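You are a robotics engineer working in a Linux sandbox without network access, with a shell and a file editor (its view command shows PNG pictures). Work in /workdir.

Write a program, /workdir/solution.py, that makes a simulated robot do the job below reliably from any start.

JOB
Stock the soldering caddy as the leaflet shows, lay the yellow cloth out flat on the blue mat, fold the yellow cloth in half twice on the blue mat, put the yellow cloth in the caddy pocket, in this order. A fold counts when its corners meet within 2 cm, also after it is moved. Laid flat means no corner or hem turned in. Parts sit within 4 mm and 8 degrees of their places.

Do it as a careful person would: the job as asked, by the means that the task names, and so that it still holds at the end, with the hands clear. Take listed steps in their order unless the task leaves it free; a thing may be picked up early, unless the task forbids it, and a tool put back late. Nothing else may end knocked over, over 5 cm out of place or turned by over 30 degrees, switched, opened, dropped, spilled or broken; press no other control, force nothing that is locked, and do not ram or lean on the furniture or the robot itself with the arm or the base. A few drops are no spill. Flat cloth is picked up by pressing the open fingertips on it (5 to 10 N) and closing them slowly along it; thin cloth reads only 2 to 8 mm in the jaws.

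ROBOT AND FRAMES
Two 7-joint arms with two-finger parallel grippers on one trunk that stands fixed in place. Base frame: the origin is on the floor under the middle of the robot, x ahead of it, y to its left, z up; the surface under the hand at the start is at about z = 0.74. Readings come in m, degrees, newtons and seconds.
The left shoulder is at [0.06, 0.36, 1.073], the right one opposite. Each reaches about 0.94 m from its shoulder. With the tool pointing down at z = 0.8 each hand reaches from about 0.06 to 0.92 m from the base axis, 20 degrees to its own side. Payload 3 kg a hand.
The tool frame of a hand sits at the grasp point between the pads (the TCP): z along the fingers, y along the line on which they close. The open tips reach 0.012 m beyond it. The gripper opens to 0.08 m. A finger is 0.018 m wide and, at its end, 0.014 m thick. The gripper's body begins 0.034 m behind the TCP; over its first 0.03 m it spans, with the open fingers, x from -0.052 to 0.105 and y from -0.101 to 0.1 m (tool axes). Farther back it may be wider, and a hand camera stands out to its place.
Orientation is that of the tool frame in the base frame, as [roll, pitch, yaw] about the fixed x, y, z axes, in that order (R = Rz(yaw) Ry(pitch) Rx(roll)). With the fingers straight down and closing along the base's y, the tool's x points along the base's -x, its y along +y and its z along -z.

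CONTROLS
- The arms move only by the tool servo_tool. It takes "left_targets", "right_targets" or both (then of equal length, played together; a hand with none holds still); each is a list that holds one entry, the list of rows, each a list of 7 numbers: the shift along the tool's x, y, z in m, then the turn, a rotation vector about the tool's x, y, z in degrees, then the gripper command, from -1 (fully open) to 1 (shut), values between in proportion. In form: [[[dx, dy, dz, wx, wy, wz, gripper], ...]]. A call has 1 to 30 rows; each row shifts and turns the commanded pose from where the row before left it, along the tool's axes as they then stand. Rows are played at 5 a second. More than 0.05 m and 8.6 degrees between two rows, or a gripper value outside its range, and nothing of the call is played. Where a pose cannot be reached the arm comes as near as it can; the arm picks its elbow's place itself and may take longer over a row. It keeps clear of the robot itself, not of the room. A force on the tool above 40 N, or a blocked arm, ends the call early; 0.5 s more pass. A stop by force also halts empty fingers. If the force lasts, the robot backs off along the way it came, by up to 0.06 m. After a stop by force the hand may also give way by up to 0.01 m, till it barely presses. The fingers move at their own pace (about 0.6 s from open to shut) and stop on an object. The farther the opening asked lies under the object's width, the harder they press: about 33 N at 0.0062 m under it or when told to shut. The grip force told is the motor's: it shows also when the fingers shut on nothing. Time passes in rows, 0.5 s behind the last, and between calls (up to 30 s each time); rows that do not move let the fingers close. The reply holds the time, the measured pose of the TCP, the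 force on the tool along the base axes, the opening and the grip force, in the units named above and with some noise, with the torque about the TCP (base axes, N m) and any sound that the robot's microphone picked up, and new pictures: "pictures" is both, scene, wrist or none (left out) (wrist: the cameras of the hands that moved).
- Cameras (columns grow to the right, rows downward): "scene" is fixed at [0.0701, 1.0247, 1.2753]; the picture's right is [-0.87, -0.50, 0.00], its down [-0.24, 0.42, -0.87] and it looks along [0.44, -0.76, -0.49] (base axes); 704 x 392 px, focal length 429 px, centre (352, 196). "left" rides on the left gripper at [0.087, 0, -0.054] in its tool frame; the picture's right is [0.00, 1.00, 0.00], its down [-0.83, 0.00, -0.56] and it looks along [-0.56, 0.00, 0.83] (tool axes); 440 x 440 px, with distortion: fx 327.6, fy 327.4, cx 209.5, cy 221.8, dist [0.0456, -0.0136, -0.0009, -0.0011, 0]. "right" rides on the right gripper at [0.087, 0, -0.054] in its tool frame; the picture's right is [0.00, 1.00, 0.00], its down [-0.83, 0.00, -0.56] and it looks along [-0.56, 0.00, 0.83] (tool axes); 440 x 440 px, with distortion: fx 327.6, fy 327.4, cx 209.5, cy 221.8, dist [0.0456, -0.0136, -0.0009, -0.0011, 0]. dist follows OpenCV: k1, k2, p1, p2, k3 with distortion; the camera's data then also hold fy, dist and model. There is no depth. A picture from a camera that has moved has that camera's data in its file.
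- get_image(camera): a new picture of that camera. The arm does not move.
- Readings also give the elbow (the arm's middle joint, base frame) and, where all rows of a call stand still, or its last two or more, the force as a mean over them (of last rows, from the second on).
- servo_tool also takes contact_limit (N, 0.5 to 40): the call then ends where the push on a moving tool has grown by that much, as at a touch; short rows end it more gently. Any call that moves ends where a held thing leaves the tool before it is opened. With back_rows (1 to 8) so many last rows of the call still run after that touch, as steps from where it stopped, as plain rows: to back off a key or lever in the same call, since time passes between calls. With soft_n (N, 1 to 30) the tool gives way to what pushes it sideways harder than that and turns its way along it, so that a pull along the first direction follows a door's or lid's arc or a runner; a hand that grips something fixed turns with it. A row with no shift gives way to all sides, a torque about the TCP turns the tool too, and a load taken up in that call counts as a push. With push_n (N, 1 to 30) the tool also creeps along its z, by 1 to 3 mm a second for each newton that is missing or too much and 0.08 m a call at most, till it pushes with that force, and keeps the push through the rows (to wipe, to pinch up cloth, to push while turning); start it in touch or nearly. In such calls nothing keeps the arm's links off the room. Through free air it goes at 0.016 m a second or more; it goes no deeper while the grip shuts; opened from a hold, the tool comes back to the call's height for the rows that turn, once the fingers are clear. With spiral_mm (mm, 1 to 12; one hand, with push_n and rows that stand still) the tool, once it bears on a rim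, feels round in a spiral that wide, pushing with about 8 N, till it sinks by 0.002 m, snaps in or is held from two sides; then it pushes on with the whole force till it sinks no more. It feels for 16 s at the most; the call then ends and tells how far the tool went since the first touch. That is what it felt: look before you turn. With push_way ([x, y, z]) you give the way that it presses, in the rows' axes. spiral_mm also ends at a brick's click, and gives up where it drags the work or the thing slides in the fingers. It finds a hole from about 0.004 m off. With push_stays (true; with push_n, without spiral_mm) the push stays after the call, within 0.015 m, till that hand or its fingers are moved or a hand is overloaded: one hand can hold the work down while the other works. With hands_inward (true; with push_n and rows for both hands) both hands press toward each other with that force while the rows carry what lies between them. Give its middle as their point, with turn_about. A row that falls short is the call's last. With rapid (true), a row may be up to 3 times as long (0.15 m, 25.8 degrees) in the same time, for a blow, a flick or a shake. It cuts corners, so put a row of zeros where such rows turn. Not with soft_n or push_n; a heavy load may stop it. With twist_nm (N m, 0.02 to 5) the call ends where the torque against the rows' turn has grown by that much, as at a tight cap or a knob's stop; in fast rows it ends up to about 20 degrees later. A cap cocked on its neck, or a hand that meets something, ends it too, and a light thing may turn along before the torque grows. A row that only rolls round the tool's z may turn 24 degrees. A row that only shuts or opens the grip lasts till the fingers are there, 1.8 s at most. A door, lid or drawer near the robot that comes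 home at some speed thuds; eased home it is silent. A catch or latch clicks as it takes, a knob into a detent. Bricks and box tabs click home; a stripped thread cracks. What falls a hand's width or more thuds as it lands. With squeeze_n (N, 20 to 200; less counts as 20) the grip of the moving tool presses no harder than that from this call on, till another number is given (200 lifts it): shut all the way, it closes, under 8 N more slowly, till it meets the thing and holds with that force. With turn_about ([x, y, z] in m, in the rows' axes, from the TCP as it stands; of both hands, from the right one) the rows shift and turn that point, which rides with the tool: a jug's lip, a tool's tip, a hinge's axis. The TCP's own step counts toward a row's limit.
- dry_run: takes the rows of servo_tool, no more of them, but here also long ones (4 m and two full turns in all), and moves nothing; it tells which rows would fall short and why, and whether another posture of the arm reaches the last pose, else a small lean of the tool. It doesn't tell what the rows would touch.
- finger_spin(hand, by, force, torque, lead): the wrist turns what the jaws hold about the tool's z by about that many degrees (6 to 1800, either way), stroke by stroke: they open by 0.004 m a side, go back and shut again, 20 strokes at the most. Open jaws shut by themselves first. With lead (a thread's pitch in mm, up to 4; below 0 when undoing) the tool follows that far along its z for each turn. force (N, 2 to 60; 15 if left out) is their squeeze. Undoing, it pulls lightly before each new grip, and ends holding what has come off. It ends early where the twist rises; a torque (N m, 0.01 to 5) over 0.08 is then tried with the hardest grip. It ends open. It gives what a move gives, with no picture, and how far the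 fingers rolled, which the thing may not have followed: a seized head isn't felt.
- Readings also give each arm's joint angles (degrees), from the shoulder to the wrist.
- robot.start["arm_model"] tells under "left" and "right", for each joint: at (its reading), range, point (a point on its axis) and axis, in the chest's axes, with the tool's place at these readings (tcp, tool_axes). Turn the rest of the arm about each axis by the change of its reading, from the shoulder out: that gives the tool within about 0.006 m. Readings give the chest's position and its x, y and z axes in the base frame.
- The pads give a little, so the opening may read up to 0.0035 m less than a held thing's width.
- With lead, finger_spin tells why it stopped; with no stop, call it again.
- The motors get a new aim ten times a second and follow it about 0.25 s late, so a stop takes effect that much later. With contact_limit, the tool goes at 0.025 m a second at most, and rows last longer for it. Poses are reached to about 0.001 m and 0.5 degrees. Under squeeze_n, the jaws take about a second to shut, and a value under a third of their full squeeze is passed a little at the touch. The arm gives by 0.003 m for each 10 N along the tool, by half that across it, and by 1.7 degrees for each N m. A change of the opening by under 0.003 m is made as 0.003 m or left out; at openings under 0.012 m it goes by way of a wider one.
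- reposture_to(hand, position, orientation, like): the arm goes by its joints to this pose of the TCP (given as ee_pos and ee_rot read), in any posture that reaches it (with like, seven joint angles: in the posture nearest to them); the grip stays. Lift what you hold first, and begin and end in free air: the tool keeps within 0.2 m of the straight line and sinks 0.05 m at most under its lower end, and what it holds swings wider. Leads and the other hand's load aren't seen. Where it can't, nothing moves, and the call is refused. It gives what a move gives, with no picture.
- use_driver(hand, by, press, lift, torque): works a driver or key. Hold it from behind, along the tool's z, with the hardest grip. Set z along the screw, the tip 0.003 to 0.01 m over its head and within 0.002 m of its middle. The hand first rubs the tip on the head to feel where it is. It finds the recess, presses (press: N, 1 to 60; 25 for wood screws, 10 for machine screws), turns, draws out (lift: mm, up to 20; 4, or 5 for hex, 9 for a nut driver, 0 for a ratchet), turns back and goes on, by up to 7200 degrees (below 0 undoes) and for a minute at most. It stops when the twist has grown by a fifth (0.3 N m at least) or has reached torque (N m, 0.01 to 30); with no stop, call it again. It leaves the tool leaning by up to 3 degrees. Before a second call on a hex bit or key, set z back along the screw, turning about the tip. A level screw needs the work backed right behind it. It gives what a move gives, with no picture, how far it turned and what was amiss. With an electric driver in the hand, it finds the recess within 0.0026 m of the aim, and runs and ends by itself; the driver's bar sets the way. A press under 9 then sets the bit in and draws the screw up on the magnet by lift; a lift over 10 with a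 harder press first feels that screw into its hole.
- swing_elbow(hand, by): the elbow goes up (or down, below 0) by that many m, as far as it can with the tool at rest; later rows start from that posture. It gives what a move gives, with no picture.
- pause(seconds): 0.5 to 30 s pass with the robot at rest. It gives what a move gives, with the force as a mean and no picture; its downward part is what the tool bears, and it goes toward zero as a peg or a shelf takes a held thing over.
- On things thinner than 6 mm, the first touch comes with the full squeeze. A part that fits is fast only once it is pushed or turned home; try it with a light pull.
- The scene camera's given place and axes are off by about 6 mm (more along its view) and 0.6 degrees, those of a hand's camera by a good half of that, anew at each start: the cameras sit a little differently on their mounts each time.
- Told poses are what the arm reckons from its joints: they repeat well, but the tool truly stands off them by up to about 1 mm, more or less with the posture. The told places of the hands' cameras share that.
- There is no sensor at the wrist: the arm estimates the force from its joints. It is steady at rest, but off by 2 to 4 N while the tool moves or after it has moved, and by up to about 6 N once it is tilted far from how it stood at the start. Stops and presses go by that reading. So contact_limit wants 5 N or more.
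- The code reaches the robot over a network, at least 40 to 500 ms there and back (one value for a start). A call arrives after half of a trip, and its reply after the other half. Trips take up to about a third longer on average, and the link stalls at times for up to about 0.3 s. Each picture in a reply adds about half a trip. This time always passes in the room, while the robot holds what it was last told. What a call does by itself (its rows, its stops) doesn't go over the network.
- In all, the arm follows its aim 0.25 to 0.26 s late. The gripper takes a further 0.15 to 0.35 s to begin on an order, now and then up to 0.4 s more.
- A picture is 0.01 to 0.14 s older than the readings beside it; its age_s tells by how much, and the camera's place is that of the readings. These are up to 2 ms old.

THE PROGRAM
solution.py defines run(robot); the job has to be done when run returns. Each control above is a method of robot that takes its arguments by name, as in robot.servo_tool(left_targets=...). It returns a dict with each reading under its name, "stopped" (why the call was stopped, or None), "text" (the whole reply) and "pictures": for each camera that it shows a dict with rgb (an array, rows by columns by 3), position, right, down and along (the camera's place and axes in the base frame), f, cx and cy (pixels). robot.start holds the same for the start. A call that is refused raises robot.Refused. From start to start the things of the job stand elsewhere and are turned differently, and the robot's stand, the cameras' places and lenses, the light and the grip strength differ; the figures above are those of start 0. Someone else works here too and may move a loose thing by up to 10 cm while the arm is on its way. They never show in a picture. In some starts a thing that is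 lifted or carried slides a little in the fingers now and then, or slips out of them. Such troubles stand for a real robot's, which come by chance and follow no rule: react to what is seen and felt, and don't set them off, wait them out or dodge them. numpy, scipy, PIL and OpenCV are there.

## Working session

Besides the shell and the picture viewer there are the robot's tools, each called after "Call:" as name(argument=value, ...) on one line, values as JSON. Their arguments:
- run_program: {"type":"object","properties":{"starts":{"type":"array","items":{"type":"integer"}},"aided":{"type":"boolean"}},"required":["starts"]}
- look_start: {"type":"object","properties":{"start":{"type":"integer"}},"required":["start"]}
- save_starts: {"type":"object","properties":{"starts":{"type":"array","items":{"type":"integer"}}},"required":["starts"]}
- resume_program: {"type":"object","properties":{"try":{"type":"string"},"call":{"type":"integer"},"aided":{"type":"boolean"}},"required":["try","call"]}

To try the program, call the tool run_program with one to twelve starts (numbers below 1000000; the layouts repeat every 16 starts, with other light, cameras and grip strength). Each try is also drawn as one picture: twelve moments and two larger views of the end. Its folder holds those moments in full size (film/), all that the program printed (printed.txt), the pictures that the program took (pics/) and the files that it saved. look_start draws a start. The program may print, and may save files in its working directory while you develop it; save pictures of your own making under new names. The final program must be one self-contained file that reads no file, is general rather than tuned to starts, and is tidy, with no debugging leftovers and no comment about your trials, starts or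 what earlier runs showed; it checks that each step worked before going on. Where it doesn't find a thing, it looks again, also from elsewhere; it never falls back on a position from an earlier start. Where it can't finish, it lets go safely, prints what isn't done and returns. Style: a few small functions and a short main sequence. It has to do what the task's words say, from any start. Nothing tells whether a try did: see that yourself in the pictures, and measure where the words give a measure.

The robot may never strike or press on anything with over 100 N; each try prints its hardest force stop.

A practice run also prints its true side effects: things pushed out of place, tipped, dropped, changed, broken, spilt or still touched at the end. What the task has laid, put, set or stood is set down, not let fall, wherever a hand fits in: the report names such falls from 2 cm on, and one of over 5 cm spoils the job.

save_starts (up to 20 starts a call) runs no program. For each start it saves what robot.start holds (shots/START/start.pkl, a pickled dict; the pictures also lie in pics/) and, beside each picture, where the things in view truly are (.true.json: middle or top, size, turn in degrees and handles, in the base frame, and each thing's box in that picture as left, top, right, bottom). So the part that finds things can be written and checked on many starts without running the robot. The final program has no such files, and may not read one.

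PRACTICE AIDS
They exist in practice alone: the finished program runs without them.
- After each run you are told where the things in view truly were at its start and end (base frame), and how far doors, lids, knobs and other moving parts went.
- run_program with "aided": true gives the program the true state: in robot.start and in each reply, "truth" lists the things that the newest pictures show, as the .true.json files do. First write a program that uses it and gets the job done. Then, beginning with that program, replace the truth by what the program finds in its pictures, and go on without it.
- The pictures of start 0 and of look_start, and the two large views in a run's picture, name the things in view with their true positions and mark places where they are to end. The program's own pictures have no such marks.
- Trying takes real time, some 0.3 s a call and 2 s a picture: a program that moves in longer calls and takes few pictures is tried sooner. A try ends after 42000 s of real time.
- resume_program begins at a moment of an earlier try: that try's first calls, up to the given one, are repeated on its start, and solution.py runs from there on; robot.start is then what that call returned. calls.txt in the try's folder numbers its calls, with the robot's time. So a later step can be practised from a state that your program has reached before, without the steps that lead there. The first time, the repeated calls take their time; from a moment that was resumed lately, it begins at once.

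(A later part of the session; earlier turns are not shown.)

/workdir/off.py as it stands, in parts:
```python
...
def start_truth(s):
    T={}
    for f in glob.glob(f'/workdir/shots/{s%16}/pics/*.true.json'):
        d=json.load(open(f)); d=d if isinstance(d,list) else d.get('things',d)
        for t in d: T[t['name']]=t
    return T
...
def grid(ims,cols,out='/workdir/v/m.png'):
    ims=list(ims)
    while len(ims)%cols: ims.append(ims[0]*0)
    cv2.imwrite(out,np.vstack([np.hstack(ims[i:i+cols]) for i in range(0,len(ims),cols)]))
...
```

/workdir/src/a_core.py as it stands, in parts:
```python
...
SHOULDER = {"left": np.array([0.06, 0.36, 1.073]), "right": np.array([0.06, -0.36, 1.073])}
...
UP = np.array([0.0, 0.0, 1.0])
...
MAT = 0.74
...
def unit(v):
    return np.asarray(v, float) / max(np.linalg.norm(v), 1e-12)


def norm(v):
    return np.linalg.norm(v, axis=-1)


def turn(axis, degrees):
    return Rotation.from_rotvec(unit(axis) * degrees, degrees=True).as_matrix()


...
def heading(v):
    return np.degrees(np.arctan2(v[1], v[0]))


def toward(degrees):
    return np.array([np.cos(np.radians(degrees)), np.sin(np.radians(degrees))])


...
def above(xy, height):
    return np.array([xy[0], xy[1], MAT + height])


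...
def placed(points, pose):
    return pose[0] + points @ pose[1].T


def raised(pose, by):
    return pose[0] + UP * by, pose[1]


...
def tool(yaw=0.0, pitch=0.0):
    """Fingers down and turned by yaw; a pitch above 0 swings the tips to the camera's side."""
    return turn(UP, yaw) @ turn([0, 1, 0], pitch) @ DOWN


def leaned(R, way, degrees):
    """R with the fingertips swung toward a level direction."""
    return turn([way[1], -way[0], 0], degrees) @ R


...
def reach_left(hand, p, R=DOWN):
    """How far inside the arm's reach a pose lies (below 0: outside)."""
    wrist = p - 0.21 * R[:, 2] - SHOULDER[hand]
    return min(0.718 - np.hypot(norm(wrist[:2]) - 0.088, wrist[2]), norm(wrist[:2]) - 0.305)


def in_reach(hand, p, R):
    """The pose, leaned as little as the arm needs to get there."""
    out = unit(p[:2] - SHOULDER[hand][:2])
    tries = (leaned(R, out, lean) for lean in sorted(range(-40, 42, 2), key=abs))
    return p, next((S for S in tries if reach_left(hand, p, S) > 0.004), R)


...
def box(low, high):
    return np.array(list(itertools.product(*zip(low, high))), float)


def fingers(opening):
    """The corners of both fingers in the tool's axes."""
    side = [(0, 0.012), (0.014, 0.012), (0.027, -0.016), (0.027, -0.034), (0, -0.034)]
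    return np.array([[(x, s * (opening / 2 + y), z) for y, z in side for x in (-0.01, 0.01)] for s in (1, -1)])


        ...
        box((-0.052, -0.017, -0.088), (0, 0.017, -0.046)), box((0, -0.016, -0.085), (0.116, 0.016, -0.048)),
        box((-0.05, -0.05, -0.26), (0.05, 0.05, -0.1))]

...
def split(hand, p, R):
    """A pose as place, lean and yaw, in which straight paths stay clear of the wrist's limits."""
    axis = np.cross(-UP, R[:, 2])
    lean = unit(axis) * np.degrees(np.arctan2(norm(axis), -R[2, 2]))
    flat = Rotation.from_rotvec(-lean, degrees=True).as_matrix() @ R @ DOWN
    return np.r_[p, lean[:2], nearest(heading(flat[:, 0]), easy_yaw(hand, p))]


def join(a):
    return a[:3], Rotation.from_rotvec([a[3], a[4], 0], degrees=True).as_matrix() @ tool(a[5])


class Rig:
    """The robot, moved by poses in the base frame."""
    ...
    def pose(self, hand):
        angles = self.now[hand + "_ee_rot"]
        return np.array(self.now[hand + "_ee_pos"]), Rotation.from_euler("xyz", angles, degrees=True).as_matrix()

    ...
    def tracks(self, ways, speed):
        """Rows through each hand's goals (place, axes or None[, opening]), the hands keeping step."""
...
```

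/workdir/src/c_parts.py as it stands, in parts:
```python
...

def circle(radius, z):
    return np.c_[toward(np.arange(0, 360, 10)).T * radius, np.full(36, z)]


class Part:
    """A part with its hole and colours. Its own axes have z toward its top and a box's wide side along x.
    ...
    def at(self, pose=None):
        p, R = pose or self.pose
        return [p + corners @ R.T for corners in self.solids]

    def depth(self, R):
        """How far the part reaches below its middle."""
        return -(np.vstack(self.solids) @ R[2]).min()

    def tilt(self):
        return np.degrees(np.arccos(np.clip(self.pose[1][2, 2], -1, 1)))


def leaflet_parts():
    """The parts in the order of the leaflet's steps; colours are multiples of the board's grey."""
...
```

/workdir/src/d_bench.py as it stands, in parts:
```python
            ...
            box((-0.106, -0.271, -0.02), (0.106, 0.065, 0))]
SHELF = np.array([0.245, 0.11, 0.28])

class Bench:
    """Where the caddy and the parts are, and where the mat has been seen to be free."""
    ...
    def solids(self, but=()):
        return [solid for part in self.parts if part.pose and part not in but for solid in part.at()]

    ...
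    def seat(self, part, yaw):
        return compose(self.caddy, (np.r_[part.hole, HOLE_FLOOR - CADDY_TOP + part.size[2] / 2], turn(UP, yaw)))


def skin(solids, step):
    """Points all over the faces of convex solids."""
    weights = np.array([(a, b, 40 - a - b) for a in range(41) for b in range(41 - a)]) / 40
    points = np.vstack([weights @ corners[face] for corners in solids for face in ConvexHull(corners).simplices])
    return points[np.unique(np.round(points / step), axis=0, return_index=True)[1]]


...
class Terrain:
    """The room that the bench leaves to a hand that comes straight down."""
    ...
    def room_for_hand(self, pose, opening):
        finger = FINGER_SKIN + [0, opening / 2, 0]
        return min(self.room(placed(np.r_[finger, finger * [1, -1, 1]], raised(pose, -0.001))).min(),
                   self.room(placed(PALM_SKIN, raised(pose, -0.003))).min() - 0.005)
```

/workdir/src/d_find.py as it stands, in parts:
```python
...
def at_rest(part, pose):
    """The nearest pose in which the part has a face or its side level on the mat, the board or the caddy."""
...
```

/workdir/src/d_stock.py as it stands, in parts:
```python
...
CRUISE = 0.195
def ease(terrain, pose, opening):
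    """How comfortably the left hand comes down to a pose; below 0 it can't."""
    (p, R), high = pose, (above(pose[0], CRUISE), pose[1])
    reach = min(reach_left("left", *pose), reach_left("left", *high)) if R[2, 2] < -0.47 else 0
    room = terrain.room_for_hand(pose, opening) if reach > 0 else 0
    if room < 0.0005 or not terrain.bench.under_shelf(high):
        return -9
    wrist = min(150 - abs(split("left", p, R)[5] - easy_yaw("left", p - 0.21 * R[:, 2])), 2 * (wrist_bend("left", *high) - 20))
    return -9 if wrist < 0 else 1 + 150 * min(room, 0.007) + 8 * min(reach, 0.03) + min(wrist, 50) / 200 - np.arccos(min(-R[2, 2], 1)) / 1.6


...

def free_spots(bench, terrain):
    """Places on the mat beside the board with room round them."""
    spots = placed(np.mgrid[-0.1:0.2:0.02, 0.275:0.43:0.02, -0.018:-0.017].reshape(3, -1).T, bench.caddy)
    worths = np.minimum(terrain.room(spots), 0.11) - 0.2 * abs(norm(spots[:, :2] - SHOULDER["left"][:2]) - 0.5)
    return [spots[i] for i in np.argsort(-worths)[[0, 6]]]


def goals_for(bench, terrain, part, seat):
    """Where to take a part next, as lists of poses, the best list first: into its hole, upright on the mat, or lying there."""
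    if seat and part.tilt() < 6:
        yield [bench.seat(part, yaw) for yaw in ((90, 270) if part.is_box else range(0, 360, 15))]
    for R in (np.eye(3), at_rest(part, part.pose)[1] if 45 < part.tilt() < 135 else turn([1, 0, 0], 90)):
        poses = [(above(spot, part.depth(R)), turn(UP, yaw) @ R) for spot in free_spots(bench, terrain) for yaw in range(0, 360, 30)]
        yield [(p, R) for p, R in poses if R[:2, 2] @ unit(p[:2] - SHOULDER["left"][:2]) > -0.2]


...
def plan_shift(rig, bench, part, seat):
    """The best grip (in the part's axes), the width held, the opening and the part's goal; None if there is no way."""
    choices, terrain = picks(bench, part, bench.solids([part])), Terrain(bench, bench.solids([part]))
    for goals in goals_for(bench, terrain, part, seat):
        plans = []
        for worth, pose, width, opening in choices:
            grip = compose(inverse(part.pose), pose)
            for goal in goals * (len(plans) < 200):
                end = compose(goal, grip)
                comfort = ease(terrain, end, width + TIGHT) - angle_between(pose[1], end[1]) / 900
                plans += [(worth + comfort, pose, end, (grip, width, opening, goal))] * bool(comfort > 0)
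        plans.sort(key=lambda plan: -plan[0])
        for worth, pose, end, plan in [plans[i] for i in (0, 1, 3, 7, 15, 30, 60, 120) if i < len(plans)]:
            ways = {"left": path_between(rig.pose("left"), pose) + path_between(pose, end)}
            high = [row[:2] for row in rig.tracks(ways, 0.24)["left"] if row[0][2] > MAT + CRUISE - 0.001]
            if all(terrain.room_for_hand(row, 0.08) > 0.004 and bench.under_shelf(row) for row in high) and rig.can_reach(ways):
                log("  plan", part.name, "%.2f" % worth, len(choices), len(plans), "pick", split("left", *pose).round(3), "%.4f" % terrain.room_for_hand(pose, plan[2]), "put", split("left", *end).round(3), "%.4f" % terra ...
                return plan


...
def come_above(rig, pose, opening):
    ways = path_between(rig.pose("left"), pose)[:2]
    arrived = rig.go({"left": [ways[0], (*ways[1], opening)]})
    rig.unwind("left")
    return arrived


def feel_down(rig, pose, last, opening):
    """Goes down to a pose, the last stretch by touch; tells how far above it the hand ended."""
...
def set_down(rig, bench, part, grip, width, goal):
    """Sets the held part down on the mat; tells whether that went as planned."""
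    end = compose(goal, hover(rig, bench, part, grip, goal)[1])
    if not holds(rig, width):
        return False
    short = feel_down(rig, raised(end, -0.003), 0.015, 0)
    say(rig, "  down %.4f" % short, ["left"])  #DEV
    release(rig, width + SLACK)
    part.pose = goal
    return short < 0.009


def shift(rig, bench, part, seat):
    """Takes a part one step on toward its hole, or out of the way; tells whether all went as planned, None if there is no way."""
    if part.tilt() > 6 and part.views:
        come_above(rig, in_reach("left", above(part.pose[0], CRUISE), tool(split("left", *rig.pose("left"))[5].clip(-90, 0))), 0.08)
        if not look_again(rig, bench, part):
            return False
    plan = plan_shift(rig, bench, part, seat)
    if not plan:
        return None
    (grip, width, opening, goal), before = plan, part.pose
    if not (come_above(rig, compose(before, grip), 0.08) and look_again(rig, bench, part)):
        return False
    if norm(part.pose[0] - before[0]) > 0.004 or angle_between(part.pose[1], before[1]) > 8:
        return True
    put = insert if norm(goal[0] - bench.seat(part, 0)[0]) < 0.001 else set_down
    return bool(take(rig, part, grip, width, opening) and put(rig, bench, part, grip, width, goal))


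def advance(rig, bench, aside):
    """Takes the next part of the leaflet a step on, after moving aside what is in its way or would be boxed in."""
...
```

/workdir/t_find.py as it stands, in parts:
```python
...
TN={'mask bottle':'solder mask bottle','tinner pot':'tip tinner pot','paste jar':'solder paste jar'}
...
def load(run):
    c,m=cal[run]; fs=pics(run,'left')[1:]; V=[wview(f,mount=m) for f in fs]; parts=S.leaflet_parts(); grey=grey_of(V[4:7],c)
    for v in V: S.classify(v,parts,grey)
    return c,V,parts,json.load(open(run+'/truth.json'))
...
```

```bash
cd /workdir && for d in runs/024_* runs/027_*; do echo -n "$d "; grep -o "t [0-9.]* real [0-9]*" $d/log.txt | tail -1 | tr '\n' ' '; stat -c '%y' $d/log.txt | cut -c12-19; done; grep -h "pinched\|STOP" runs/024_*/log.txt | grep -B1 pinched | cut -c1-110 | grep -A1 "STOP.*force" | head -60
```

```text
runs/024_start200 t 265.9 real 1445 05:11:25
runs/024_start211 t 407.0 real 2340 05:28:30
runs/024_start226 t 322.6 real 1957 05:21:40
runs/024_start245 t 368.3 real 2039 05:20:14
runs/024_start256 t 374.7 real 2270 05:23:01
runs/024_start276 t 298.7 real 1837 05:19:05
runs/024_start294 t 331.6 real 2024 05:19:11
runs/024_start314 t 216.4 real 1270 05:07:17
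runs/024_start335 t 344.0 real 1981 05:18:11
runs/024_start337 t 282.2 real 1694 05:18:04
runs/024_start365 t 243.3 real 1656 05:12:47
runs/024_start375 t 291.6 real 1682 05:16:37
runs/027_start433 t 401.0 real 1143 09:48:23
runs/027_start434 t 331.6 real 985 09:45:45
runs/027_start435 t 726.7 real 2193 10:06:43
runs/027_start437 t 319.6 real 933 09:44:53
runs/027_start438 t 652.4 real 1894 10:01:45
runs/027_start441 t 417.2 real 1267 09:50:26
runs/027_start442 t 848.2 real 2412 10:09:31
runs/027_start443 t 341.8 real 1039 09:47:30
runs/027_start444 t 723.4 real 2228 10:06:28
runs/027_start445 t 929.4 real 2535 10:12:25
runs/027_start446 t 285.2 real 817 09:43:47
runs/027_start447 t 900.2 real 2438 10:10:47
  STOP 121.7 stopped in row 10 (right hand): the force on the tool changed by as much as was asked; the comman
pinched stretch [0.13 0.01] t 156.1 real 1005 | l [0.396, -0.1471, 0.7537] F [1.7, 0.4, 5.6] w 0.0078 | r [0.5
--
  STOP 285.7 stopped in row 1 (right hand): the force on the tool passed its limit at 40 N (the readings are f
pinched stretch [-0.01] t 16.9 real 96 | r [0.4994, -0.2274, 0.7548] F [2.6, 0.1, 3.9] w 0.0038
--
  STOP 54.8 stopped in row 7 (right hand): the force on the tool changed by as much as was asked; the commande
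pinched stretch [ 0.19 -0.07] t 90.7 real 629 | l [0.4265, -0.1942, 0.7542] F [4.0, -0.4, 6.0] w 0.0087 | r [0
  STOP 99.4 stopped in row 17 (right hand): the force on the tool changed by as much as was asked; the command
pinched stretch [0.27 0.09] t 136.3 real 887 | l [0.5825, -0.1637, 0.7538] F [0.0, -0.1, 5.8] w 0.0026 | r [0.
--
  STOP 187.5 stopped in row 7 (left hand): the force on the tool changed by as much as was asked; the commande
pinched stretch [0.29 0.09] t 226.7 real 1353 | l [0.5944, -0.1765, 0.754] F [0.0, -0.9, 5.0] w 0.0035 | r [0.
--
  STOP 276.6 stopped in row 7 (left hand): the force on the tool changed by as much as was asked; the commande
pinched stretch [0.28 0.09] t 316.3 real 1792 | l [0.5935, -0.1639, 0.7538] F [-0.7, 0.8, 5.8] w 0.011 | r [0.
--
  STOP 62.5 stopped in row 6 (left hand): the force on the tool changed by as much as was asked; the commanded
pinched stretch [0.26 0.04] t 100.8 real 715 | l [0.6659, -0.0326, 0.7544] F [1.5, 0.4, 7.8] w 0.0037 | r [0.5
  STOP 110.5 stopped in row 15 (left hand): the force on the tool changed by as much as was asked; the command
pinched stretch [0.27 0.18] t 146.7 real 970 | l [0.6797, -0.0269, 0.7531] F [-1.9, 0.7, 7.8] w 0.0033 | r [0.
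  STOP 154.2 stopped in row 9 (left hand): the force on the tool changed by as much as was asked; the commande
pinched stretch [0.2  0.18] t 189.1 real 1193 | l [0.6427, 0.0396, 0.753] F [0.8, 3.8, 4.9] w 0.0097 | r [0.68
  STOP 197.2 stopped in row 8 (right hand): the force on the tool changed by as much as was asked; the command
pinched stretch [0.27 0.14] t 233.8 real 1394 | l [0.6896, -0.0292, 0.7535] F [0.7, 2.4, 6.1] w 0.0035 | r [0.
--
  STOP 164.8 stopped in row 4 (right hand): the force on the tool passed its limit at 48 N (the readings are f
pinched stretch [ 0.32 -0.05] t 164.8 real 912 | l [0.5762, -0.2496, 0.7557] F [0.6, -0.8, 0.3] w 0.0026 | r [
  STOP 172.6 stopped in row 8 (right hand): the force on the tool changed by as much as was asked; the command
pinched stretch [0.29 0.03] t 212.6 real 1208 | l [0.5828, -0.2079, 0.7546] F [1.9, -0.5, 5.5] w 0.0034 | r [0
  STOP 222.5 stopped in row 21 (right hand): the force on the tool changed by as much as was asked; the comman
pinched stretch [0.26 0.09] t 260.2 real 1436 | l [0.5827, -0.145, 0.7534] F [-1.4, -1.1, 6.2] w 0.0031 | r [0
  STOP 268.4 stopped in row 9 (left hand): the force on the tool changed by as much as was asked; the commande
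pinched stretch [0.27 0.08] t 308.3 real 1682 | l [0.5835, -0.1508, 0.7533] F [0.3, -0.3, 6.6] w 0.0034 | r [0
--
  STOP 354.8 stopped in row 2 (right hand): the force on the tool passed its limit at 57 N (the readings are f
pinched stretch [0.28 0.08] t 354.8 real 1920 | l [0.6001, -0.1591, 0.7537] F [-0.9, 0.8, -0.5] w 0.0034 | r [
  STOP 361.7 stopped in row 7 (right hand): the force on the tool changed by as much as was asked; the command
pinched stretch [ 0.31 -0.  ] t 22.6 real 124 | l [0.6004, -0.2479, 0.7569] F [0.8, 0.2, 5.5] w 0.0033 | r [0.
--
  STOP 140.8 stopped in row 10 (left hand): the force on the tool changed by as much as was asked; the command
pinched stretch [0.26 0.03] t 183.8 real 1229 | l [0.5012, -0.2722, 0.7563] F [-0.1, -1.9, 7.1] w 0.0037 | r [
  STOP 191.5 stopped in row 6 (right hand): the force on the tool changed by as much as was asked; the command
pinched stretch [0.24 0.04] t 236.3 real 1499 | l [0.4837, -0.2376, 0.7545] F [0.2, -2.1, 4.9] w 0.0043 | r [0
  STOP 244.4 stopped in row 8 (right hand): the force on the tool changed by as much as was asked; the command
pinched stretch [0.34 0.17] t 281.5 real 1759 | l [0.6736, -0.1588, 0.7544] F [2.2, -3.0, 2.6] w 0.0026 | r [0
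  STOP 289.6 stopped in row 9 (right hand): the force on the tool changed by as much as was asked; the command
pinched stretch [0.28 0.16] t 328.8 real 2039 | l [0.6118, -0.1413, 0.7542] F [0.0, 2.4, 5.8] w 0.0032 | r [0.
  STOP 336.9 stopped in row 8 (left hand): the force on the tool changed by as much as was asked; the commande
pinched stretch [0.34 0.24] t 374.7 real 2270 | l [0.6886, -0.1406, 0.7557] F [-1.2, -1.3, 6.7] w 0.0 | r [0.7
--
  STOP 91.2 stopped in row 6 (right hand): the force on the tool changed by as much as was asked; the commande
pinched stretch [ 0.14 -0.04] t 191.5 real 1199 | l [0.4331, -0.1217, 0.7528] F [-0.9, 0.2, 8.4] w 0.0029 | r 
--
  STOP 327.0 stopped in row 2 (left hand): the force on the tool passed its limit at 45 N (the readings are fr
pinched stretch [0.05] t 18.6 real 116 | r [0.5601, -0.2312, 0.7561] F [2.2, -0.4, 4.8] w 0.0024
--
  STOP 57.2 stopped in row 11 (right hand): the force on the tool changed by as much as was asked; the command
pinched stretch [0.31 0.14] t 91.2 real 627 | l [0.6, -0.2037, 0.7538] F [0.2, -1.3, 4.7] w 0.0027 | r [0.6621
--
```

```bash
cd /workdir
ls runs/027_start444; cat runs/027_start444/printed.txt | tail -5; ls shots; ls shots/1 shots/1/pics; python3 -c "
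import json,glob
for t in json.load(open(glob.glob('shots/15/pics/*scene*.true.json')[0])): print(t)" | cut -c1-260; cat t_find.py | head -40; cat off.py
```

```text
calls.txt
film
film.png
log.txt
pics
printed.txt
solution.py
UNFINISHED not in the caddy: swab box, cleaner bottle, flux bottle, solder tube, braid box, mask bottle, tinner pot, paste jar
0
1
10
11
12
13
14
15
2
3
4
5
6
7
8
9
shots/1:
pics
start.pkl

shots/1/pics:
000_left.json
000_left.png
000_left.true.json
000_right.json
000_right.png
000_right.true.json
000_scene.json
000_scene.png
000_scene.true.json
time_s
things
from off import *
import time,pickle,sys
np.set_printoptions(precision=1,suppress=True,linewidth=200)
cal=pickle.load(open('v/cal.pkl','rb')); ims=[]; res={}
TN={'mask bottle':'solder mask bottle','tinner pot':'tip tinner pot','paste jar':'solder paste jar'}
def grey_of(V,c):
    g=c[0]+np.mgrid[-.12:.12:.005,.085:.205:.005,-.022:-.021].reshape(3,-1).T@c[1].T
    px=np.vstack([S.sample(v.rgb,v.pixels(g),np.nan) for v in V]); return np.nanmedian(px,0)
def load(run):
    c,m=cal[run]; fs=pics(run,'left')[1:]; V=[wview(f,mount=m) for f in fs]; parts=S.leaflet_parts(); grey=grey_of(V[4:7],c)
    for v in V: S.classify(v,parts,grey)
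    return c,V,parts,json.load(open(run+'/truth.json'))
if __name__=='__main__':
  for run in sorted(cal):
    if len(sys.argv)>1 and run[-3:] not in sys.argv[1:]: continue
    c,V,parts,T=load(run); off=c[0][:2]-np.array(T['caddy board']['centre'][:2])-[0,.035]; t=time.time(); print(run[-3:],end='')
    for part in parts:
        sup=S.locate(V[4:7],part,parts,c); tr=T[TN.get(part.name,part.name)]
        if not part.pose: print(' | NONE %.2f'%sup,end=''); continue
        e=(part.pose[0]-tr['centre']-np.r_[off,0])*1000; tl=min(part.tilt(),180-part.tilt())
        print(f" |{part.name[:4]} {sup:.2f}/{max([0]+[f[1] for f in S.locate.fits if S.norm(f[0][0]-part.pose[0])>.03]):.1f} {S.norm(e):.1f} {tl-tr['tilt']:.0f}",end='')
    print(' %.0fs'%(time.time()-t)); res[run]=[p.pose for p in parts]
    for v in V[4:7]: ims.append(draw(v,[s for p in parts if p.pose for s in p.at()],k=1.4)[::-1,::-1])
  if len(sys.argv)==1: pickle.dump(res,open('v/poses.pkl','wb'))
  grid(ims[:6],3)
# offline helpers: load solution.py as a module, load saved pictures as shots
import json,glob,os,cv2,numpy as np,importlib.util,sys
os.makedirs('/tmp/off',exist_ok=True); _c=os.getcwd(); os.chdir('/tmp/off')
spec=importlib.util.spec_from_file_location('S','/workdir/solution.py'); S=importlib.util.module_from_spec(spec); spec.loader.exec_module(S); os.chdir(_c)
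def shot(f):
    j=json.load(open(f[:-3]+'json')); d={k:(np.array(v) if isinstance(v,list) else v) for k,v in j.items()}
    d['rgb']=np.ascontiguousarray(cv2.imread(f)[:,:,::-1]); return d
def view(f): return S.View(shot(f),np.zeros(6))
def start_truth(s):
    T={}
    for f in glob.glob(f'/workdir/shots/{s%16}/pics/*.true.json'):
        d=json.load(open(f)); d=d if isinstance(d,list) else d.get('things',d)
        for t in d: T[t['name']]=t
    return T
def pics(run,cam='right'): return sorted(glob.glob(run+f'/pics/*{cam}.png'),key=lambda f:int(os.path.basename(f).split('_')[0]))
def grid(ims,cols,out='/workdir/v/m.png'):
    ims=list(ims)
    while len(ims)%cols: ims.append(ims[0]*0)
    cv2.imwrite(out,np.vstack([np.hstack(ims[i:i+cols]) for i in range(0,len(ims),cols)]))
def wview(f,opening=.08,mount=np.zeros(6)):
    s=shot(f); C=np.c_[s['right'],s['down'],s['along']]; T=np.array([[0,1,0],[-.829,0,-.559],[-.559,0,.829]]).T
    R=S.Rotation.from_matrix(C@T.T).as_matrix(); p=s['position']-R@S.LENS
    v=S.View(s,mount,p+S.fingers(opening)@R.T); v.tool=(p,R); return v
def draw(v,solids,im=None,k=2,col=(0,255,255)):
    if im is None: im=cv2.resize(v.shot['rgb'][:,:,::-1],None,fx=k,fy=k,interpolation=cv2.INTER_CUBIC)
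    for c in solids: cv2.polylines(im,[cv2.convexHull(np.int32(((v.pixels(c)+.5)*k-.5)*16))],True,col,1,cv2.LINE_AA,shift=4)
    return im
```

```bash
cd /workdir && python3 -c "
from off import *
for s in (15,13,3):
  T=start_truth(s)
  for n,t in T.items(): print(s,{k:v for k,v in t.items() if k not in ('box','corners','own_corners')})
" | cut -c1-250 | head -40; for s in $(seq 0 15); do python3 -c "
from off import *
T=start_truth($s); print($s,len(T),end='; ')"; done
```

```text
15 {'name': 'cleaner bottle', 'centre': [0.528, 0.49, 0.76], 'size': [0.04, 0.04, 0.092], 'yaw': -178.0, 'tilt': 90, 'foot_top_z': [0.736, 0.783]}
15 {'name': 'flux bottle', 'centre': [0.613, 0.294, 0.78], 'size': [0.028, 0.028, 0.081], 'yaw': -179.0, 'tilt': 0, 'foot_top_z': [0.74, 0.821]}
15 {'name': 'solder paste jar', 'centre': [0.462, 0.368, 0.772], 'size': [0.034, 0.034, 0.044], 'yaw': -2.0, 'tilt': 0, 'foot_top_z': [0.75, 0.794]}
15 {'name': 'solder tube', 'centre': [0.469, 0.32, 0.789], 'size': [0.02, 0.02, 0.078], 'yaw': -90.0, 'tilt': 0, 'foot_top_z': [0.75, 0.828]}
15 {'name': 'tip tinner pot', 'centre': [0.405, 0.386, 0.767], 'size': [0.045, 0.045, 0.035], 'yaw': -90.0, 'tilt': 0, 'foot_top_z': [0.75, 0.785]}
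15 {'name': 'solder mask bottle', 'centre': [0.252, 0.348, 0.752], 'size': [0.024, 0.024, 0.072], 'yaw': 90.0, 'tilt': 90, 'foot_top_z': [0.738, 0.766]}
15 {'name': 'swab box', 'centre': [0.3, 0.476, 0.752], 'size': [0.042, 0.024, 0.076], 'yaw': 47.0, 'tilt': 90, 'foot_top_z': [0.74, 0.764]}
15 {'name': 'braid box', 'centre': [0.341, 0.32, 0.776], 'size': [0.048, 0.018, 0.052], 'yaw': -90.0, 'tilt': 0, 'foot_top_z': [0.75, 0.802]}
15 {'name': 'yellow cloth', 'centre': [0.385, -0.214, 0.756], 'top_z': 0.792, 'lies_open': 0.31}
15 {'name': 'blue mat', 'top': [0.645, 0.095, 0.74], 'size': [1.181, 0.79], 'yaw': 90.0}
15 {'name': 'caddy pocket', 'top': [0.435, 0.041, 0.754], 'size': [0.2, 0.202], 'yaw': -90.0}
15 {'name': 'caddy leaflet', 'centre': [0.758, 0.181, 0.873], 'size': [0.42, 0.193, 0.265], 'yaw': -86.0, 'tilt': 0, 'foot_top_z': [0.74, 1.005]}
15 {'name': 'soldering caddy', 'centre': [0.435, 0.104, 0.761], 'size': [0.336, 0.212, 0.022], 'yaw': -90.0, 'tilt': 0, 'foot_top_z': [0.75, 0.772]}
15 {'name': 'caddy board', 'centre': [0.435, 0.17, 0.75], 'size': [0.5, 0.27, 0.02], 'yaw': -90.0, 'tilt': 0, 'foot_top_z': [0.74, 0.76]}
13 {'name': 'cleaner bottle', 'centre': [0.745, 0.404, 0.76], 'size': [0.04, 0.04, 0.092], 'yaw': 88.0, 'tilt': 90, 'foot_top_z': [0.732, 0.788]}
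13 {'name': 'flux bottle', 'centre': [0.685, 0.239, 0.78], 'size': [0.028, 0.028, 0.081], 'yaw': 94.0, 'tilt': 0, 'foot_top_z': [0.74, 0.821]}
13 {'name': 'solder paste jar', 'centre': [0.537, 0.326, 0.772], 'size': [0.034, 0.034, 0.044], 'yaw': -156.0, 'tilt': 0, 'foot_top_z': [0.75, 0.794]}
13 {'name': 'solder tube', 'centre': [0.42, 0.435, 0.779], 'size': [0.02, 0.02, 0.078], 'yaw': 99.0, 'tilt': 0, 'foot_top_z': [0.74, 0.818]}
13 {'name': 'tip tinner pot', 'centre': [0.505, 0.386, 0.767], 'size': [0.045, 0.045, 0.035], 'yaw': -90.0, 'tilt': 0, 'foot_top_z': [0.75, 0.785]}
13 {'name': 'solder mask bottle', 'centre': [0.614, 0.414, 0.786], 'size': [0.024, 0.024, 0.072], 'yaw': 162.0, 'tilt': 0, 'foot_top_z': [0.75, 0.822]}
13 {'name': 'swab box', 'centre': [0.432, 0.38, 0.788], 'size': [0.042, 0.024, 0.076], 'yaw': -47.0, 'tilt': 0, 'foot_top_z': [0.75, 0.826]}
13 {'name': 'braid box', 'centre': [0.441, 0.32, 0.776], 'size': [0.048, 0.018, 0.052], 'yaw': -90.0, 'tilt': 0, 'foot_top_z': [0.75, 0.802]}
13 {'name': 'yellow cloth', 'centre': [0.567, -0.191, 0.759], 'top_z': 0.797, 'lies_open': 0.27}
13 {'name': 'blue mat', 'top': [0.745, 0.095, 0.74], 'size': [1.181, 0.79], 'yaw': 90.0}
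13 {'name': 'caddy pocket', 'top': [0.535, 0.041, 0.754], 'size': [0.2, 0.202], 'yaw': -90.0}
13 {'name': 'soldering caddy', 'centre': [0.535, 0.104, 0.761], 'size': [0.336, 0.212, 0.022], 'yaw': -90.0, 'tilt': 0, 'foot_top_z': [0.75, 0.772]}
13 {'name': 'caddy board', 'centre': [0.535, 0.17, 0.75], 'size': [0.5, 0.27, 0.02], 'yaw': -90.0, 'tilt': 0, 'foot_top_z': [0.74, 0.76]}
13 {'name': 'caddy leaflet', 'centre': [0.871, 0.167, 0.873], 'size': [0.42, 0.193, 0.265], 'yaw': -91.0, 'tilt': 0, 'foot_top_z': [0.74, 1.005]}
3 {'name': 'cleaner bottle', 'centre': [0.581, 0.386, 0.796], 'size': [0.04, 0.04, 0.092], 'yaw': -90.0, 'tilt': 0, 'foot_top_z': [0.75, 0.842]}
3 {'name': 'flux bottle', 'centre': [0.676, 0.287, 0.754], 'size': [0.028, 0.028, 0.081], 'yaw': 89.0, 'tilt': 90, 'foot_top_z': [0.736, 0.772]}
3 {'name': 'solder paste jar', 'centre': [0.514, 0.46, 0.757], 'size': [0.034, 0.034, 0.044], 'yaw': 4.0, 'tilt': 90, 'foot_top_z': [0.736, 0.778]}
3 {'name': 'solder tube', 'centre': [0.579, 0.439, 0.779], 'size': [0.02, 0.02, 0.078], 'yaw': 136.0, 'tilt': 0, 'foot_top_z': [0.74, 0.818]}
3 {'name': 'tip tinner pot', 'centre': [0.454, 0.431, 0.764], 'size': [0.045, 0.045, 0.035], 'yaw': -66.0, 'tilt': 22, 'foot_top_z': [0.737, 0.792]}
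3 {'name': 'solder mask bottle', 'centre': [0.436, 0.347, 0.786], 'size': [0.024, 0.024, 0.072], 'yaw': -58.0, 'tilt': 0, 'foot_top_z': [0.75, 0.822]}
3 {'name': 'swab box', 'centre': [0.502, 0.327, 0.788], 'size': [0.042, 0.024, 0.076], 'yaw': 70.0, 'tilt': 0, 'foot_top_z': [0.75, 0.826]}
3 {'name': 'braid box', 'centre': [0.372, 0.38, 0.776], 'size': [0.048, 0.018, 0.052], 'yaw': -116.0, 'tilt': 0, 'foot_top_z': [0.75, 0.802]}
3 {'name': 'yellow cloth', 'centre': [0.447, -0.254, 0.762], 'top_z': 0.817, 'lies_open': 0.22}
3 {'name': 'blue mat', 'top': [0.695, 0.095, 0.74], 'size': [1.181, 0.79], 'yaw': 90.0}
3 {'name': 'caddy pocket', 'top': [0.485, 0.041, 0.754], 'size': [0.2, 0.202], 'yaw': -90.0}
3 {'name': 'soldering caddy', 'centre': [0.485, 0.104, 0.761], 'size': [0.336, 0.212, 0.022], 'yaw': -90.0, 'tilt': 0, 'foot_top_z': [0.75, 0.772]}
0 14; 1 14; 2 14; 3 14; 4 13; 5 14; 6 14; 7 14; 8 14; 9 14; 10 14; 11 14; 12 14; 13 14; 14 14; 15 14; 
```

```bash
cd /workdir && cat > /tmp/c.py <<'E'
from t_find import *
poses=pickle.load(open('v/poses.pkl','rb')); parts=S.leaflet_parts()
for run in sorted(poses):
    T=json.load(open(run+'/truth.json'))
    for p,q in zip(parts,poses[run]):
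        t=T[TN.get(p.name,p.name)]
        if t['tilt']>10 or p.is_box and run[-1]in'01': print(run[-3:],p.name[:5],t['yaw'],t['tilt'],'z',round(S.heading(q[1][:,2])),'x',round(S.heading(q[1][:,0])),q[1][2].round(1), t['centre'][2])
E
PYTHONPATH=. python3 /tmp/c.py
```

```text
Traceback (most recent call last):
  File "/tmp/c.py", line 1, in <module>
    from t_find import *
  File "/workdir/t_find.py", line 1, in <module>
    from off import *
  File "/workdir/off.py", line 2, in <module>
    import json,glob,os,cv2,numpy as np,importlib.util,sys
ModuleNotFoundError: No module named 'cv2'
```

```bash
cd /workdir && PYTHONPATH=.:$PYTHONPATH python3 /tmp/c.py
```

```text
400 swab  84.0 0 z 110 x 84 [ 0. -0.  1.] 0.788
400 braid -90.0 0 z 163 x 90 [-0. -0.  1.] 0.776
400 mask  90.0 90 z 180 x -90 [-0.  1. -0.] 0.752
401 swab  165.0 0 z -177 x -15 [ 0. -0.  1.] 0.778
401 braid -52.0 90 z 38 x 128 [0. 1. 0.] 0.749
401 tinne -121.0 27 z 91 x -11 [ 0.1 -0.4  0.9] 0.765
402 swab  169.0 90 z 78 x 168 [0. 1. 0.] 0.752
402 braid 122.0 90 z 31 x 121 [-0.  1. -0.] 0.749
403 flux  89.0 90 z -1 x 89 [0. 1. 0.] 0.754
403 tinne -66.0 22 z 93 x -8 [ 0.1 -0.4  0.9] 0.764
403 paste 4.0 90 z -86 x 4 [-0.2  1.   0. ] 0.757
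404 swab  -48.0 90 z 126 x 126 [-1. -0.  0.] 0.761
404 clean -11.0 90 z 78 x 167 [ 0.3  0.9 -0.1] 0.76
404 solde 180.0 90 z -90 x 0 [0. 1. 0.] 0.75
404 braid 175.0 16 z 175 x -5 [0.3 0.  1. ] 0.772
404 tinne 155.0 15 z 88 x 5 [-0.  -0.2  1. ] 0.762
405 swab  19.0 90 z 105 x 105 [-1. -0.  0.] 0.761
405 tinne -179.0 18 z 180 x 7 [ 0.3 -0.   1. ] 0.763
406 clean -42.0 90 z 48 x 138 [0. 1. 0.] 0.76
406 paste -141.0 89 z -51 x 39 [-0.3  1.   0. ] 0.757
407 mask  92.0 90 z -178 x -88 [ 0.3  1.  -0. ] 0.752
408 braid 95.0 90 z 6 x 96 [-0.  1.  0.] 0.749
408 mask  -89.0 90 z -179 x -89 [0. 1. 0.] 0.752
409 clean -1.0 90 z 89 x 178 [ 0.3  1.  -0. ] 0.76
409 braid 65.0 90 z -24 x 66 [ 0.  1. -0.] 0.749
409 mask  -105.0 90 z 165 x -105 [0.4 0.9 0. ] 0.752
410 swab  -129.0 0 z 0 x 51 [0. 0. 1.] 0.788
410 flux  -89.0 90 z 1 x 91 [-0.2  1.  -0. ] 0.754
410 solde 0.0 90 z 90 x 180 [-0.1  1.   0. ] 0.75
410 braid -160.0 0 z 129 x 20 [ 0.  -0.1  1. ] 0.766
410 mask  -90.0 90 z 180 x -90 [-0.2  1.   0. ] 0.752
410 tinne 77.0 17 z 179 x 13 [ 0.3 -0.1  0.9] 0.763
412 swab  -13.0 90 z -103 x -13 [0. 1. 0.] 0.752
412 flux  77.0 81 z 0 x 81 [-0.7  0.7  0.1] 0.76
412 mask  90.0 90 z -180 x -90 [-0.1  1.  -0. ] 0.752
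412 tinne -122.0 16 z 90 x -1 [ 0.  -0.3  1. ] 0.763
```

```bash
cd /workdir && python3 - <<'E'
import re
def sub(f,a,b,n=1):
    s=open(f).read(); assert s.count(a)>=1,(f,a); open(f,'w').write(s.replace(a,b) if n==0 else s.replace(a,b,n))
# wrist as a cylinder
sub('src/a_core.py','''def fingers(opening):''','''def circle(radius, z):
    return np.c_[toward(np.arange(0, 360, 10)).T * radius, np.full(36, z)]


def fingers(opening):''')
sub('src/c_parts.py','''def circle(radius, z):
    return np.c_[toward(np.arange(0, 360, 10)).T * radius, np.full(36, z)]


''','')
sub('src/a_core.py','box((-0.05, -0.05, -0.26), (0.05, 0.05, -0.1))]','np.r_[circle(0.05, -0.27)[::3], circle(0.05, -0.1)[::3]]]')
sub('src/d_bench.py','SHELF = np.array([0.245, 0.11, 0.28])','SHELF = np.array([0.25, 0.11, 0.285])')
sub('src/d_stock.py','''    reach = min(reach_left("left", *pose), reach_left("left", *high)) if R[2, 2] < -0.47 else 0
    room = terrain.room_for_hand(pose, opening) if reach > 0 else 0
''','''    reach = min(reach_left("left", *pose), reach_left("left", *high)) if R[2, 2] < -0.47 else -1
    folded = norm((p - 0.21 * R[:, 2] - SHOULDER["left"])[:2]) < 0.4
    room = terrain.room_for_hand(pose, opening) if reach > -0.042 * folded else 0
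''')
sub('src/d_stock.py','''def free_spots(bench, terrain):
    """Places on the mat beside the board with room round them."""
    spots = placed(np.mgrid[-0.1:0.2:0.02, 0.275:0.43:0.02, -0.018:-0.017].reshape(3, -1).T, bench.caddy)
    worths = np.minimum(terrain.room(spots), 0.11) - 0.2 * abs(norm(spots[:, :2] - SHOULDER["left"][:2]) - 0.5)
    return [spots[i] for i in np.argsort(-worths)[[0, 6]]]


def goals_for(bench, terrain, part, seat):
    """Where to take a part next, as lists of poses, the best list first: into its hole, upright on the mat, or lying there."""
    if seat and part.tilt() < 6:
        yield [bench.seat(part, yaw) for yaw in ((90, 270) if part.is_box else range(0, 360, 15))]
    for R in (np.eye(3), at_rest(part, part.pose)[1] if 45 < part.tilt() < 135 else turn([1, 0, 0], 90)):
        poses = [(above(spot, part.depth(R)), turn(UP, yaw) @ R) for spot in free_spots(bench, terrain) for yaw in range(0, 360, 30)]
        yield [(p, R) for p, R in poses if R[:2, 2] @ unit(p[:2] - SHOULDER["left"][:2]) > -0.2]
''','''def free_spots(bench, terrain, to_stay=False):
    """Two places on the mat beside the board with room round them; what is to stay there keeps off the handiest one."""
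    spots = placed(np.mgrid[-0.1:0.13:0.02, 0.275:0.43:0.02, -0.018:-0.017].reshape(3, -1).T, bench.caddy)
    radii = norm(spots[:, :2] - SHOULDER["left"][:2])
    worths = np.minimum(terrain.room(spots), 0.07 if to_stay else 0.11) - 0.2 * abs(radii - (0.62 if to_stay else 0.44))
    best = spots[np.argmax(worths)]
    return [best, spots[np.argmax(worths - (norm(spots - best) < 0.07))]]


def can_be_raised(terrain, part, pose):
    """Whether the hand could take a part that lies like this by its top end, so as to stand it up."""
    top = pose[1][:, 2]
    R = leaned(tool(heading(top)), -top[:2], 45)
    return max(ease(terrain, (above(pose[0] + top * part.shoulder / 2, 0.02), S), 0.05) for S in (R, R @ turn(UP, 180))) > 1.6


def goals_for(bench, terrain, part, seat):
    """Where to take a part next, as lists of poses, the best list first: into its hole, upright on the mat, or lying there."""
    if seat and part.tilt() < 6:
        yield [bench.seat(part, yaw) for yaw in ((90, 270) if part.is_box else range(0, 360, 15))]
    turns, lying = [turn(UP, yaw) for yaw in range(0, 360, 30)], at_rest(part, part.pose)[1] if 45 < part.tilt() < 135 else turn([1, 0, 0], 90)
    for to_stay in [True] * (not seat) + [False]:
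        yield [(above(spot, part.size[2] / 2), R) for spot in free_spots(bench, terrain, to_stay) for R in turns]
    poses = [(above(spot, part.depth(lying)), R @ lying) for spot in free_spots(bench, terrain) for R in turns]
    yield [pose for pose in poses if can_be_raised(terrain, part, pose)]
''')
sub('src/d_stock.py','''            high = [row[:2] for row in rig.tracks(ways, 0.24)["left"] if row[0][2] > MAT + CRUISE - 0.001]
''','''            high = [row[:2] for row in rig.tracks(ways, 0.24)["left"][3:] if row[0][2] > MAT + CRUISE - 0.001]
''')
sub('src/d_stock.py','''short = feel_down(rig, raised(end, -0.003), 0.015, 0)''','''short = feel_down(rig, raised(end, -0.003), 0.028, 0)''')
sub('src/d_stock.py','''def shift(rig, bench, part, seat):''','''def viewpoint(bench, part):
    """A pose from which the left camera has a close look at a part."""
    poses = [in_reach("left", above(part.pose[0][:2] - toward(-30) * back, CRUISE), tool(-30)) for back in (0.03, 0.07, 0.11, 0.2)]
    return next(filter(bench.under_shelf, poses), poses[-1])


def shift(rig, bench, part, seat):''')
sub('src/d_stock.py','''come_above(rig, in_reach("left", above(part.pose[0], CRUISE), tool(split("left", *rig.pose("left"))[5].clip(-90, 0))), 0.08)''','''come_above(rig, viewpoint(bench, part), 0.08)''')
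E
cat > t_plan3.py <<'E'
# offline: plan the whole stocking for all layouts (+ random moves) with a mock rig. args: seed0 layouts...
from t_find import *
poses={int(r[-3:])%16:q for r,q in pickle.load(open('v/poses.pkl','rb')).items()}
class Rb:
    class Refused(Exception): pass
    def __init__(s): s.start=pickle.load(open('/workdir/shots/0/start.pkl','rb'))
    def dry_run(s,**k): return {'text':'every row is in reach'}
S.log=lambda *a: LOG.append(' '.join(str(np.round(x,3).tolist() if isinstance(x,np.ndarray) else x) for x in a))
seed=int(sys.argv[1])
for L in map(int,sys.argv[2:]):
    LOG=[]; rng=np.random.default_rng(seed*100+L); T=start_truth(L); parts=S.leaflet_parts(); bc=T['caddy board']['centre']
    c=(np.array([bc[0],bc[1]+.035,.772]),np.eye(3)); rig=S.Rig(Rb()); b=S.Bench.__new__(S.Bench); b.caddy,b.parts=c,parts
    b.grid=np.mgrid[-0.36:0.46:S.CELL,-0.4:0.66:S.CELL,0:1][...,0].transpose(1,2,0)+S.above(c[0],0)
    b.free=(b.grid[...,0]<bc[0]+.2)|(b.grid[...,1]>bc[1]+.23)
    for i,p in enumerate(parts):
        if L in poses: p.pose=poses[L][i]
        else:
            t=T[TN.get(p.name,p.name)]; R=S.turn(S.UP,t['yaw'])@S.turn([1,0,0],t['tilt']); p.pose=(np.array(t['centre']),R)
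        if p.tilt()>135 or 45<p.tilt() and rng.random()<.5 and seed: p.pose=(p.pose[0],p.pose[1]@S.turn([0,1,0],180))
    note=''
    if seed:
        p=parts[rng.integers(8)]; ter=S.Terrain(b,b.solids([p]))
        for k in range(200):
            R=S.turn(S.UP,rng.uniform(0,360))@(S.turn([1,0,0],90) if rng.random()<.6 else np.eye(3))
            q=S.above(p.pose[0][:2]+rng.uniform(-.1,.1,2),p.depth(R)); on=abs(q[0]-bc[0])<.135 and q[1]<bc[1]+.25; q[2]+=.01*on
            if q[0]>bc[0]-.18 and q[0]<bc[0]+.24 and ter.room(S.skin(p.at((q+S.UP*.001,R)),.005)).min()>.003: p.pose=(q,R); note='%s at %s tilt %.0f'%(p.name,(q-c[0]).round(2),p.tilt()); break
    out=[]; aside=[]; t0=time.time()
    for p in parts: p.views=[1]
    def shift(rig,b,who,seat):
        plan=S.plan_shift(rig,b,who,seat)
        if not plan: out.append('('+who.name[:4]+')'); return None
        who.pose=plan[3]; who.views=[]; who.seated=S.norm(plan[3][0]-b.seat(who,0)[0])<.001
        out.append(who.name[:4]+('!' if who.seated else '^' if who.tilt()<2 else '_')+('' if seat else '*')+('T' if plan[2]-plan[1]<.01 else '')); return True
    S.shift=shift; S.say=lambda *a: None
    for it in range(22):
        if not S.advance(rig,b,aside): break
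    print(L,'OK ' if all(p.seated for p in parts) else 'BAD',' '.join(out),'%.0fs'%(time.time()-t0),note,flush=True)
    if len(sys.argv)==3: print('\n'.join(l for l in LOG))
E
./build.sh src/a_core.py src/b_view.py exp/dbg.py src/c_parts.py src/d_find.py src/d_bench.py src/d_stock.py exp/e20.py
(python3 t_plan3.py 0 0 1 2 3 4 5 6 7 > /tmp/a.txt & python3 t_plan3.py 0 8 9 10 11 12 13 14 15 > /tmp/b.txt; wait); cat /tmp/a.txt /tmp/b.txt
```

```text
1109 solution.py
0 OK  swab! clea! flux! sold! brai! mask^ mask! tinn! past! 18s 
1 OK  swab! clea! flux! sold! brai_ brai^ brai! mask! tinn^ tinn! past! 19s 
2 OK  swab^ swab! clea! flux! sold! brai_ brai^ brai! mask! tinn! past! 22s 
3 OK  swab! clea! flux_ flux^ flux! sold! brai! mask! tinn^ tinn! past^ past! 38s 
4 OK  swab^ swab! clea^ clea! flux! sold_ sold^ sold! (brai) mask^* brai^ brai! mask! tinn^ tinn! past! 34s 
5 OK  swab^ swab! clea! flux! sold! brai! mask! tinn^ tinn! past! 18s 
6 OK  swab! clea_ clea^ clea! flux! sold! brai! mask! tinn! past^ past! 31s 
7 OK  swab! clea! flux! sold! brai! mask_ mask^ mask! tinn! past! 17s 
8 BAD swab! clea! flux! sold! brai_T brai_ brai_ brai_ brai_ brai_ brai_ brai_ brai_ brai_ brai_ brai_ brai_ brai_ brai_ brai_ brai_ brai_ 36s 
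9 OK  swab! clea^ clea! flux! sold! brai_ brai^ brai! mask_ mask^ mask! tinn! past! 25s 
10 OK  swab! clea! flux_T flux^ flux! sold^ sold! brai! mask_ mask^ mask! tinn^ tinn! past! 36s 
11 OK  swab! clea! flux! sold! brai^ brai! mask_ mask^ mask! tinn! past! 34s 
12 OK  flux_* swab_ swab^ swab! clea! flux^ flux! sold! brai! mask_ mask^ mask! tinn^ tinn! past! 32s 
13 OK  swab! clea_T clea^ clea! flux! sold! brai! mask! tinn! past! 21s 
14 OK  swab! clea! flux! sold! brai! mask! tinn! past! 13s 
15 OK  swab_ swab^ swab! clea^ clea! flux! sold! brai! mask^ mask! tinn! past! 30s 
```

```bash
cd /workdir && python3 t_plan3.py 0 8 | cut -c1-200 | head -12
```

```text
8 BAD swab! clea! flux! sold! brai_T brai_ brai_ brai_ brai_ brai_ brai_ brai_ brai_ brai_ brai_ brai_ brai_ brai_ brai_ brai_ brai_ brai_ 46s 
  plan swab box 5.21 109 146 pick [0.391, 0.367, 0.817, 0.0, -0.0, -85.225] 0.0949 put [0.513, 0.224, 0.821, 0.0, -0.0, -0.0] 0.0858 w [0.042, 0.054]
  plan cleaner bottle 5.33 332 202 pick [0.538, 0.45, 0.816, 0.0, -0.0, -91.5] 0.0355 put [0.513, 0.286, 0.82, 0.0, -0.0, -90.0] 0.0326 w [0.04, 0.052]
  plan flux bottle 5.07 5 34 pick [0.588, 0.323, 0.793, 0.0, -0.0, -5.303] 0.0100 put [0.461, 0.224, 0.807, 0.0, -0.0, 0.0] 0.0140 w [0.028, 0.04]
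  plan solder tube 5.33 792 200 pick [0.449, 0.485, 0.809, -0.0, -0.0, -4.018] 0.0875 put [0.461, 0.286, 0.823, -0.0, -0.0, 0.0] 0.0210 w [0.02, 0.032]
  plan braid box 2.93 7 126 pick [0.278, 0.428, 0.762, -1.613, 14.913, 6.174] 0.0030 put [0.452, 0.592, 0.762, -1.613, 14.913, 6.174] 0.0787 w [0.048, 0.053]
  plan braid box 5.34 46 208 pick [0.452, 0.592, 0.756, -0.0, 0.0, 6.174] 0.0531 put [0.452, 0.592, 0.756, -0.0, 0.0, 6.174] 0.0531 w [0.048, 0.06]
  plan braid box 5.34 46 208 pick [0.452, 0.592, 0.756, -0.0, 0.0, 6.174] 0.0531 put [0.452, 0.592, 0.756, -0.0, 0.0, 6.174] 0.0531 w [0.048, 0.06]
  plan braid box 5.34 46 208 pick [0.452, 0.592, 0.756, -0.0, 0.0, 6.174] 0.0531 put [0.452, 0.592, 0.756, -0.0, 0.0, 6.174] 0.0531 w [0.048, 0.06]
  plan braid box 5.34 46 208 pick [0.452, 0.592, 0.756, -0.0, 0.0, 6.174] 0.0531 put [0.452, 0.592, 0.756, -0.0, 0.0, 6.174] 0.0531 w [0.048, 0.06]
  plan braid box 5.34 46 208 pick [0.452, 0.592, 0.756, -0.0, 0.0, 6.174] 0.0531 put [0.452, 0.592, 0.756, -0.0, 0.0, 6.174] 0.0531 w [0.048, 0.06]
  plan braid box 5.34 46 208 pick [0.452, 0.592, 0.756, -0.0, 0.0, 6.174] 0.0531 put [0.452, 0.592, 0.756, -0.0, 0.0, 6.174] 0.0531 w [0.048, 0.06]
```

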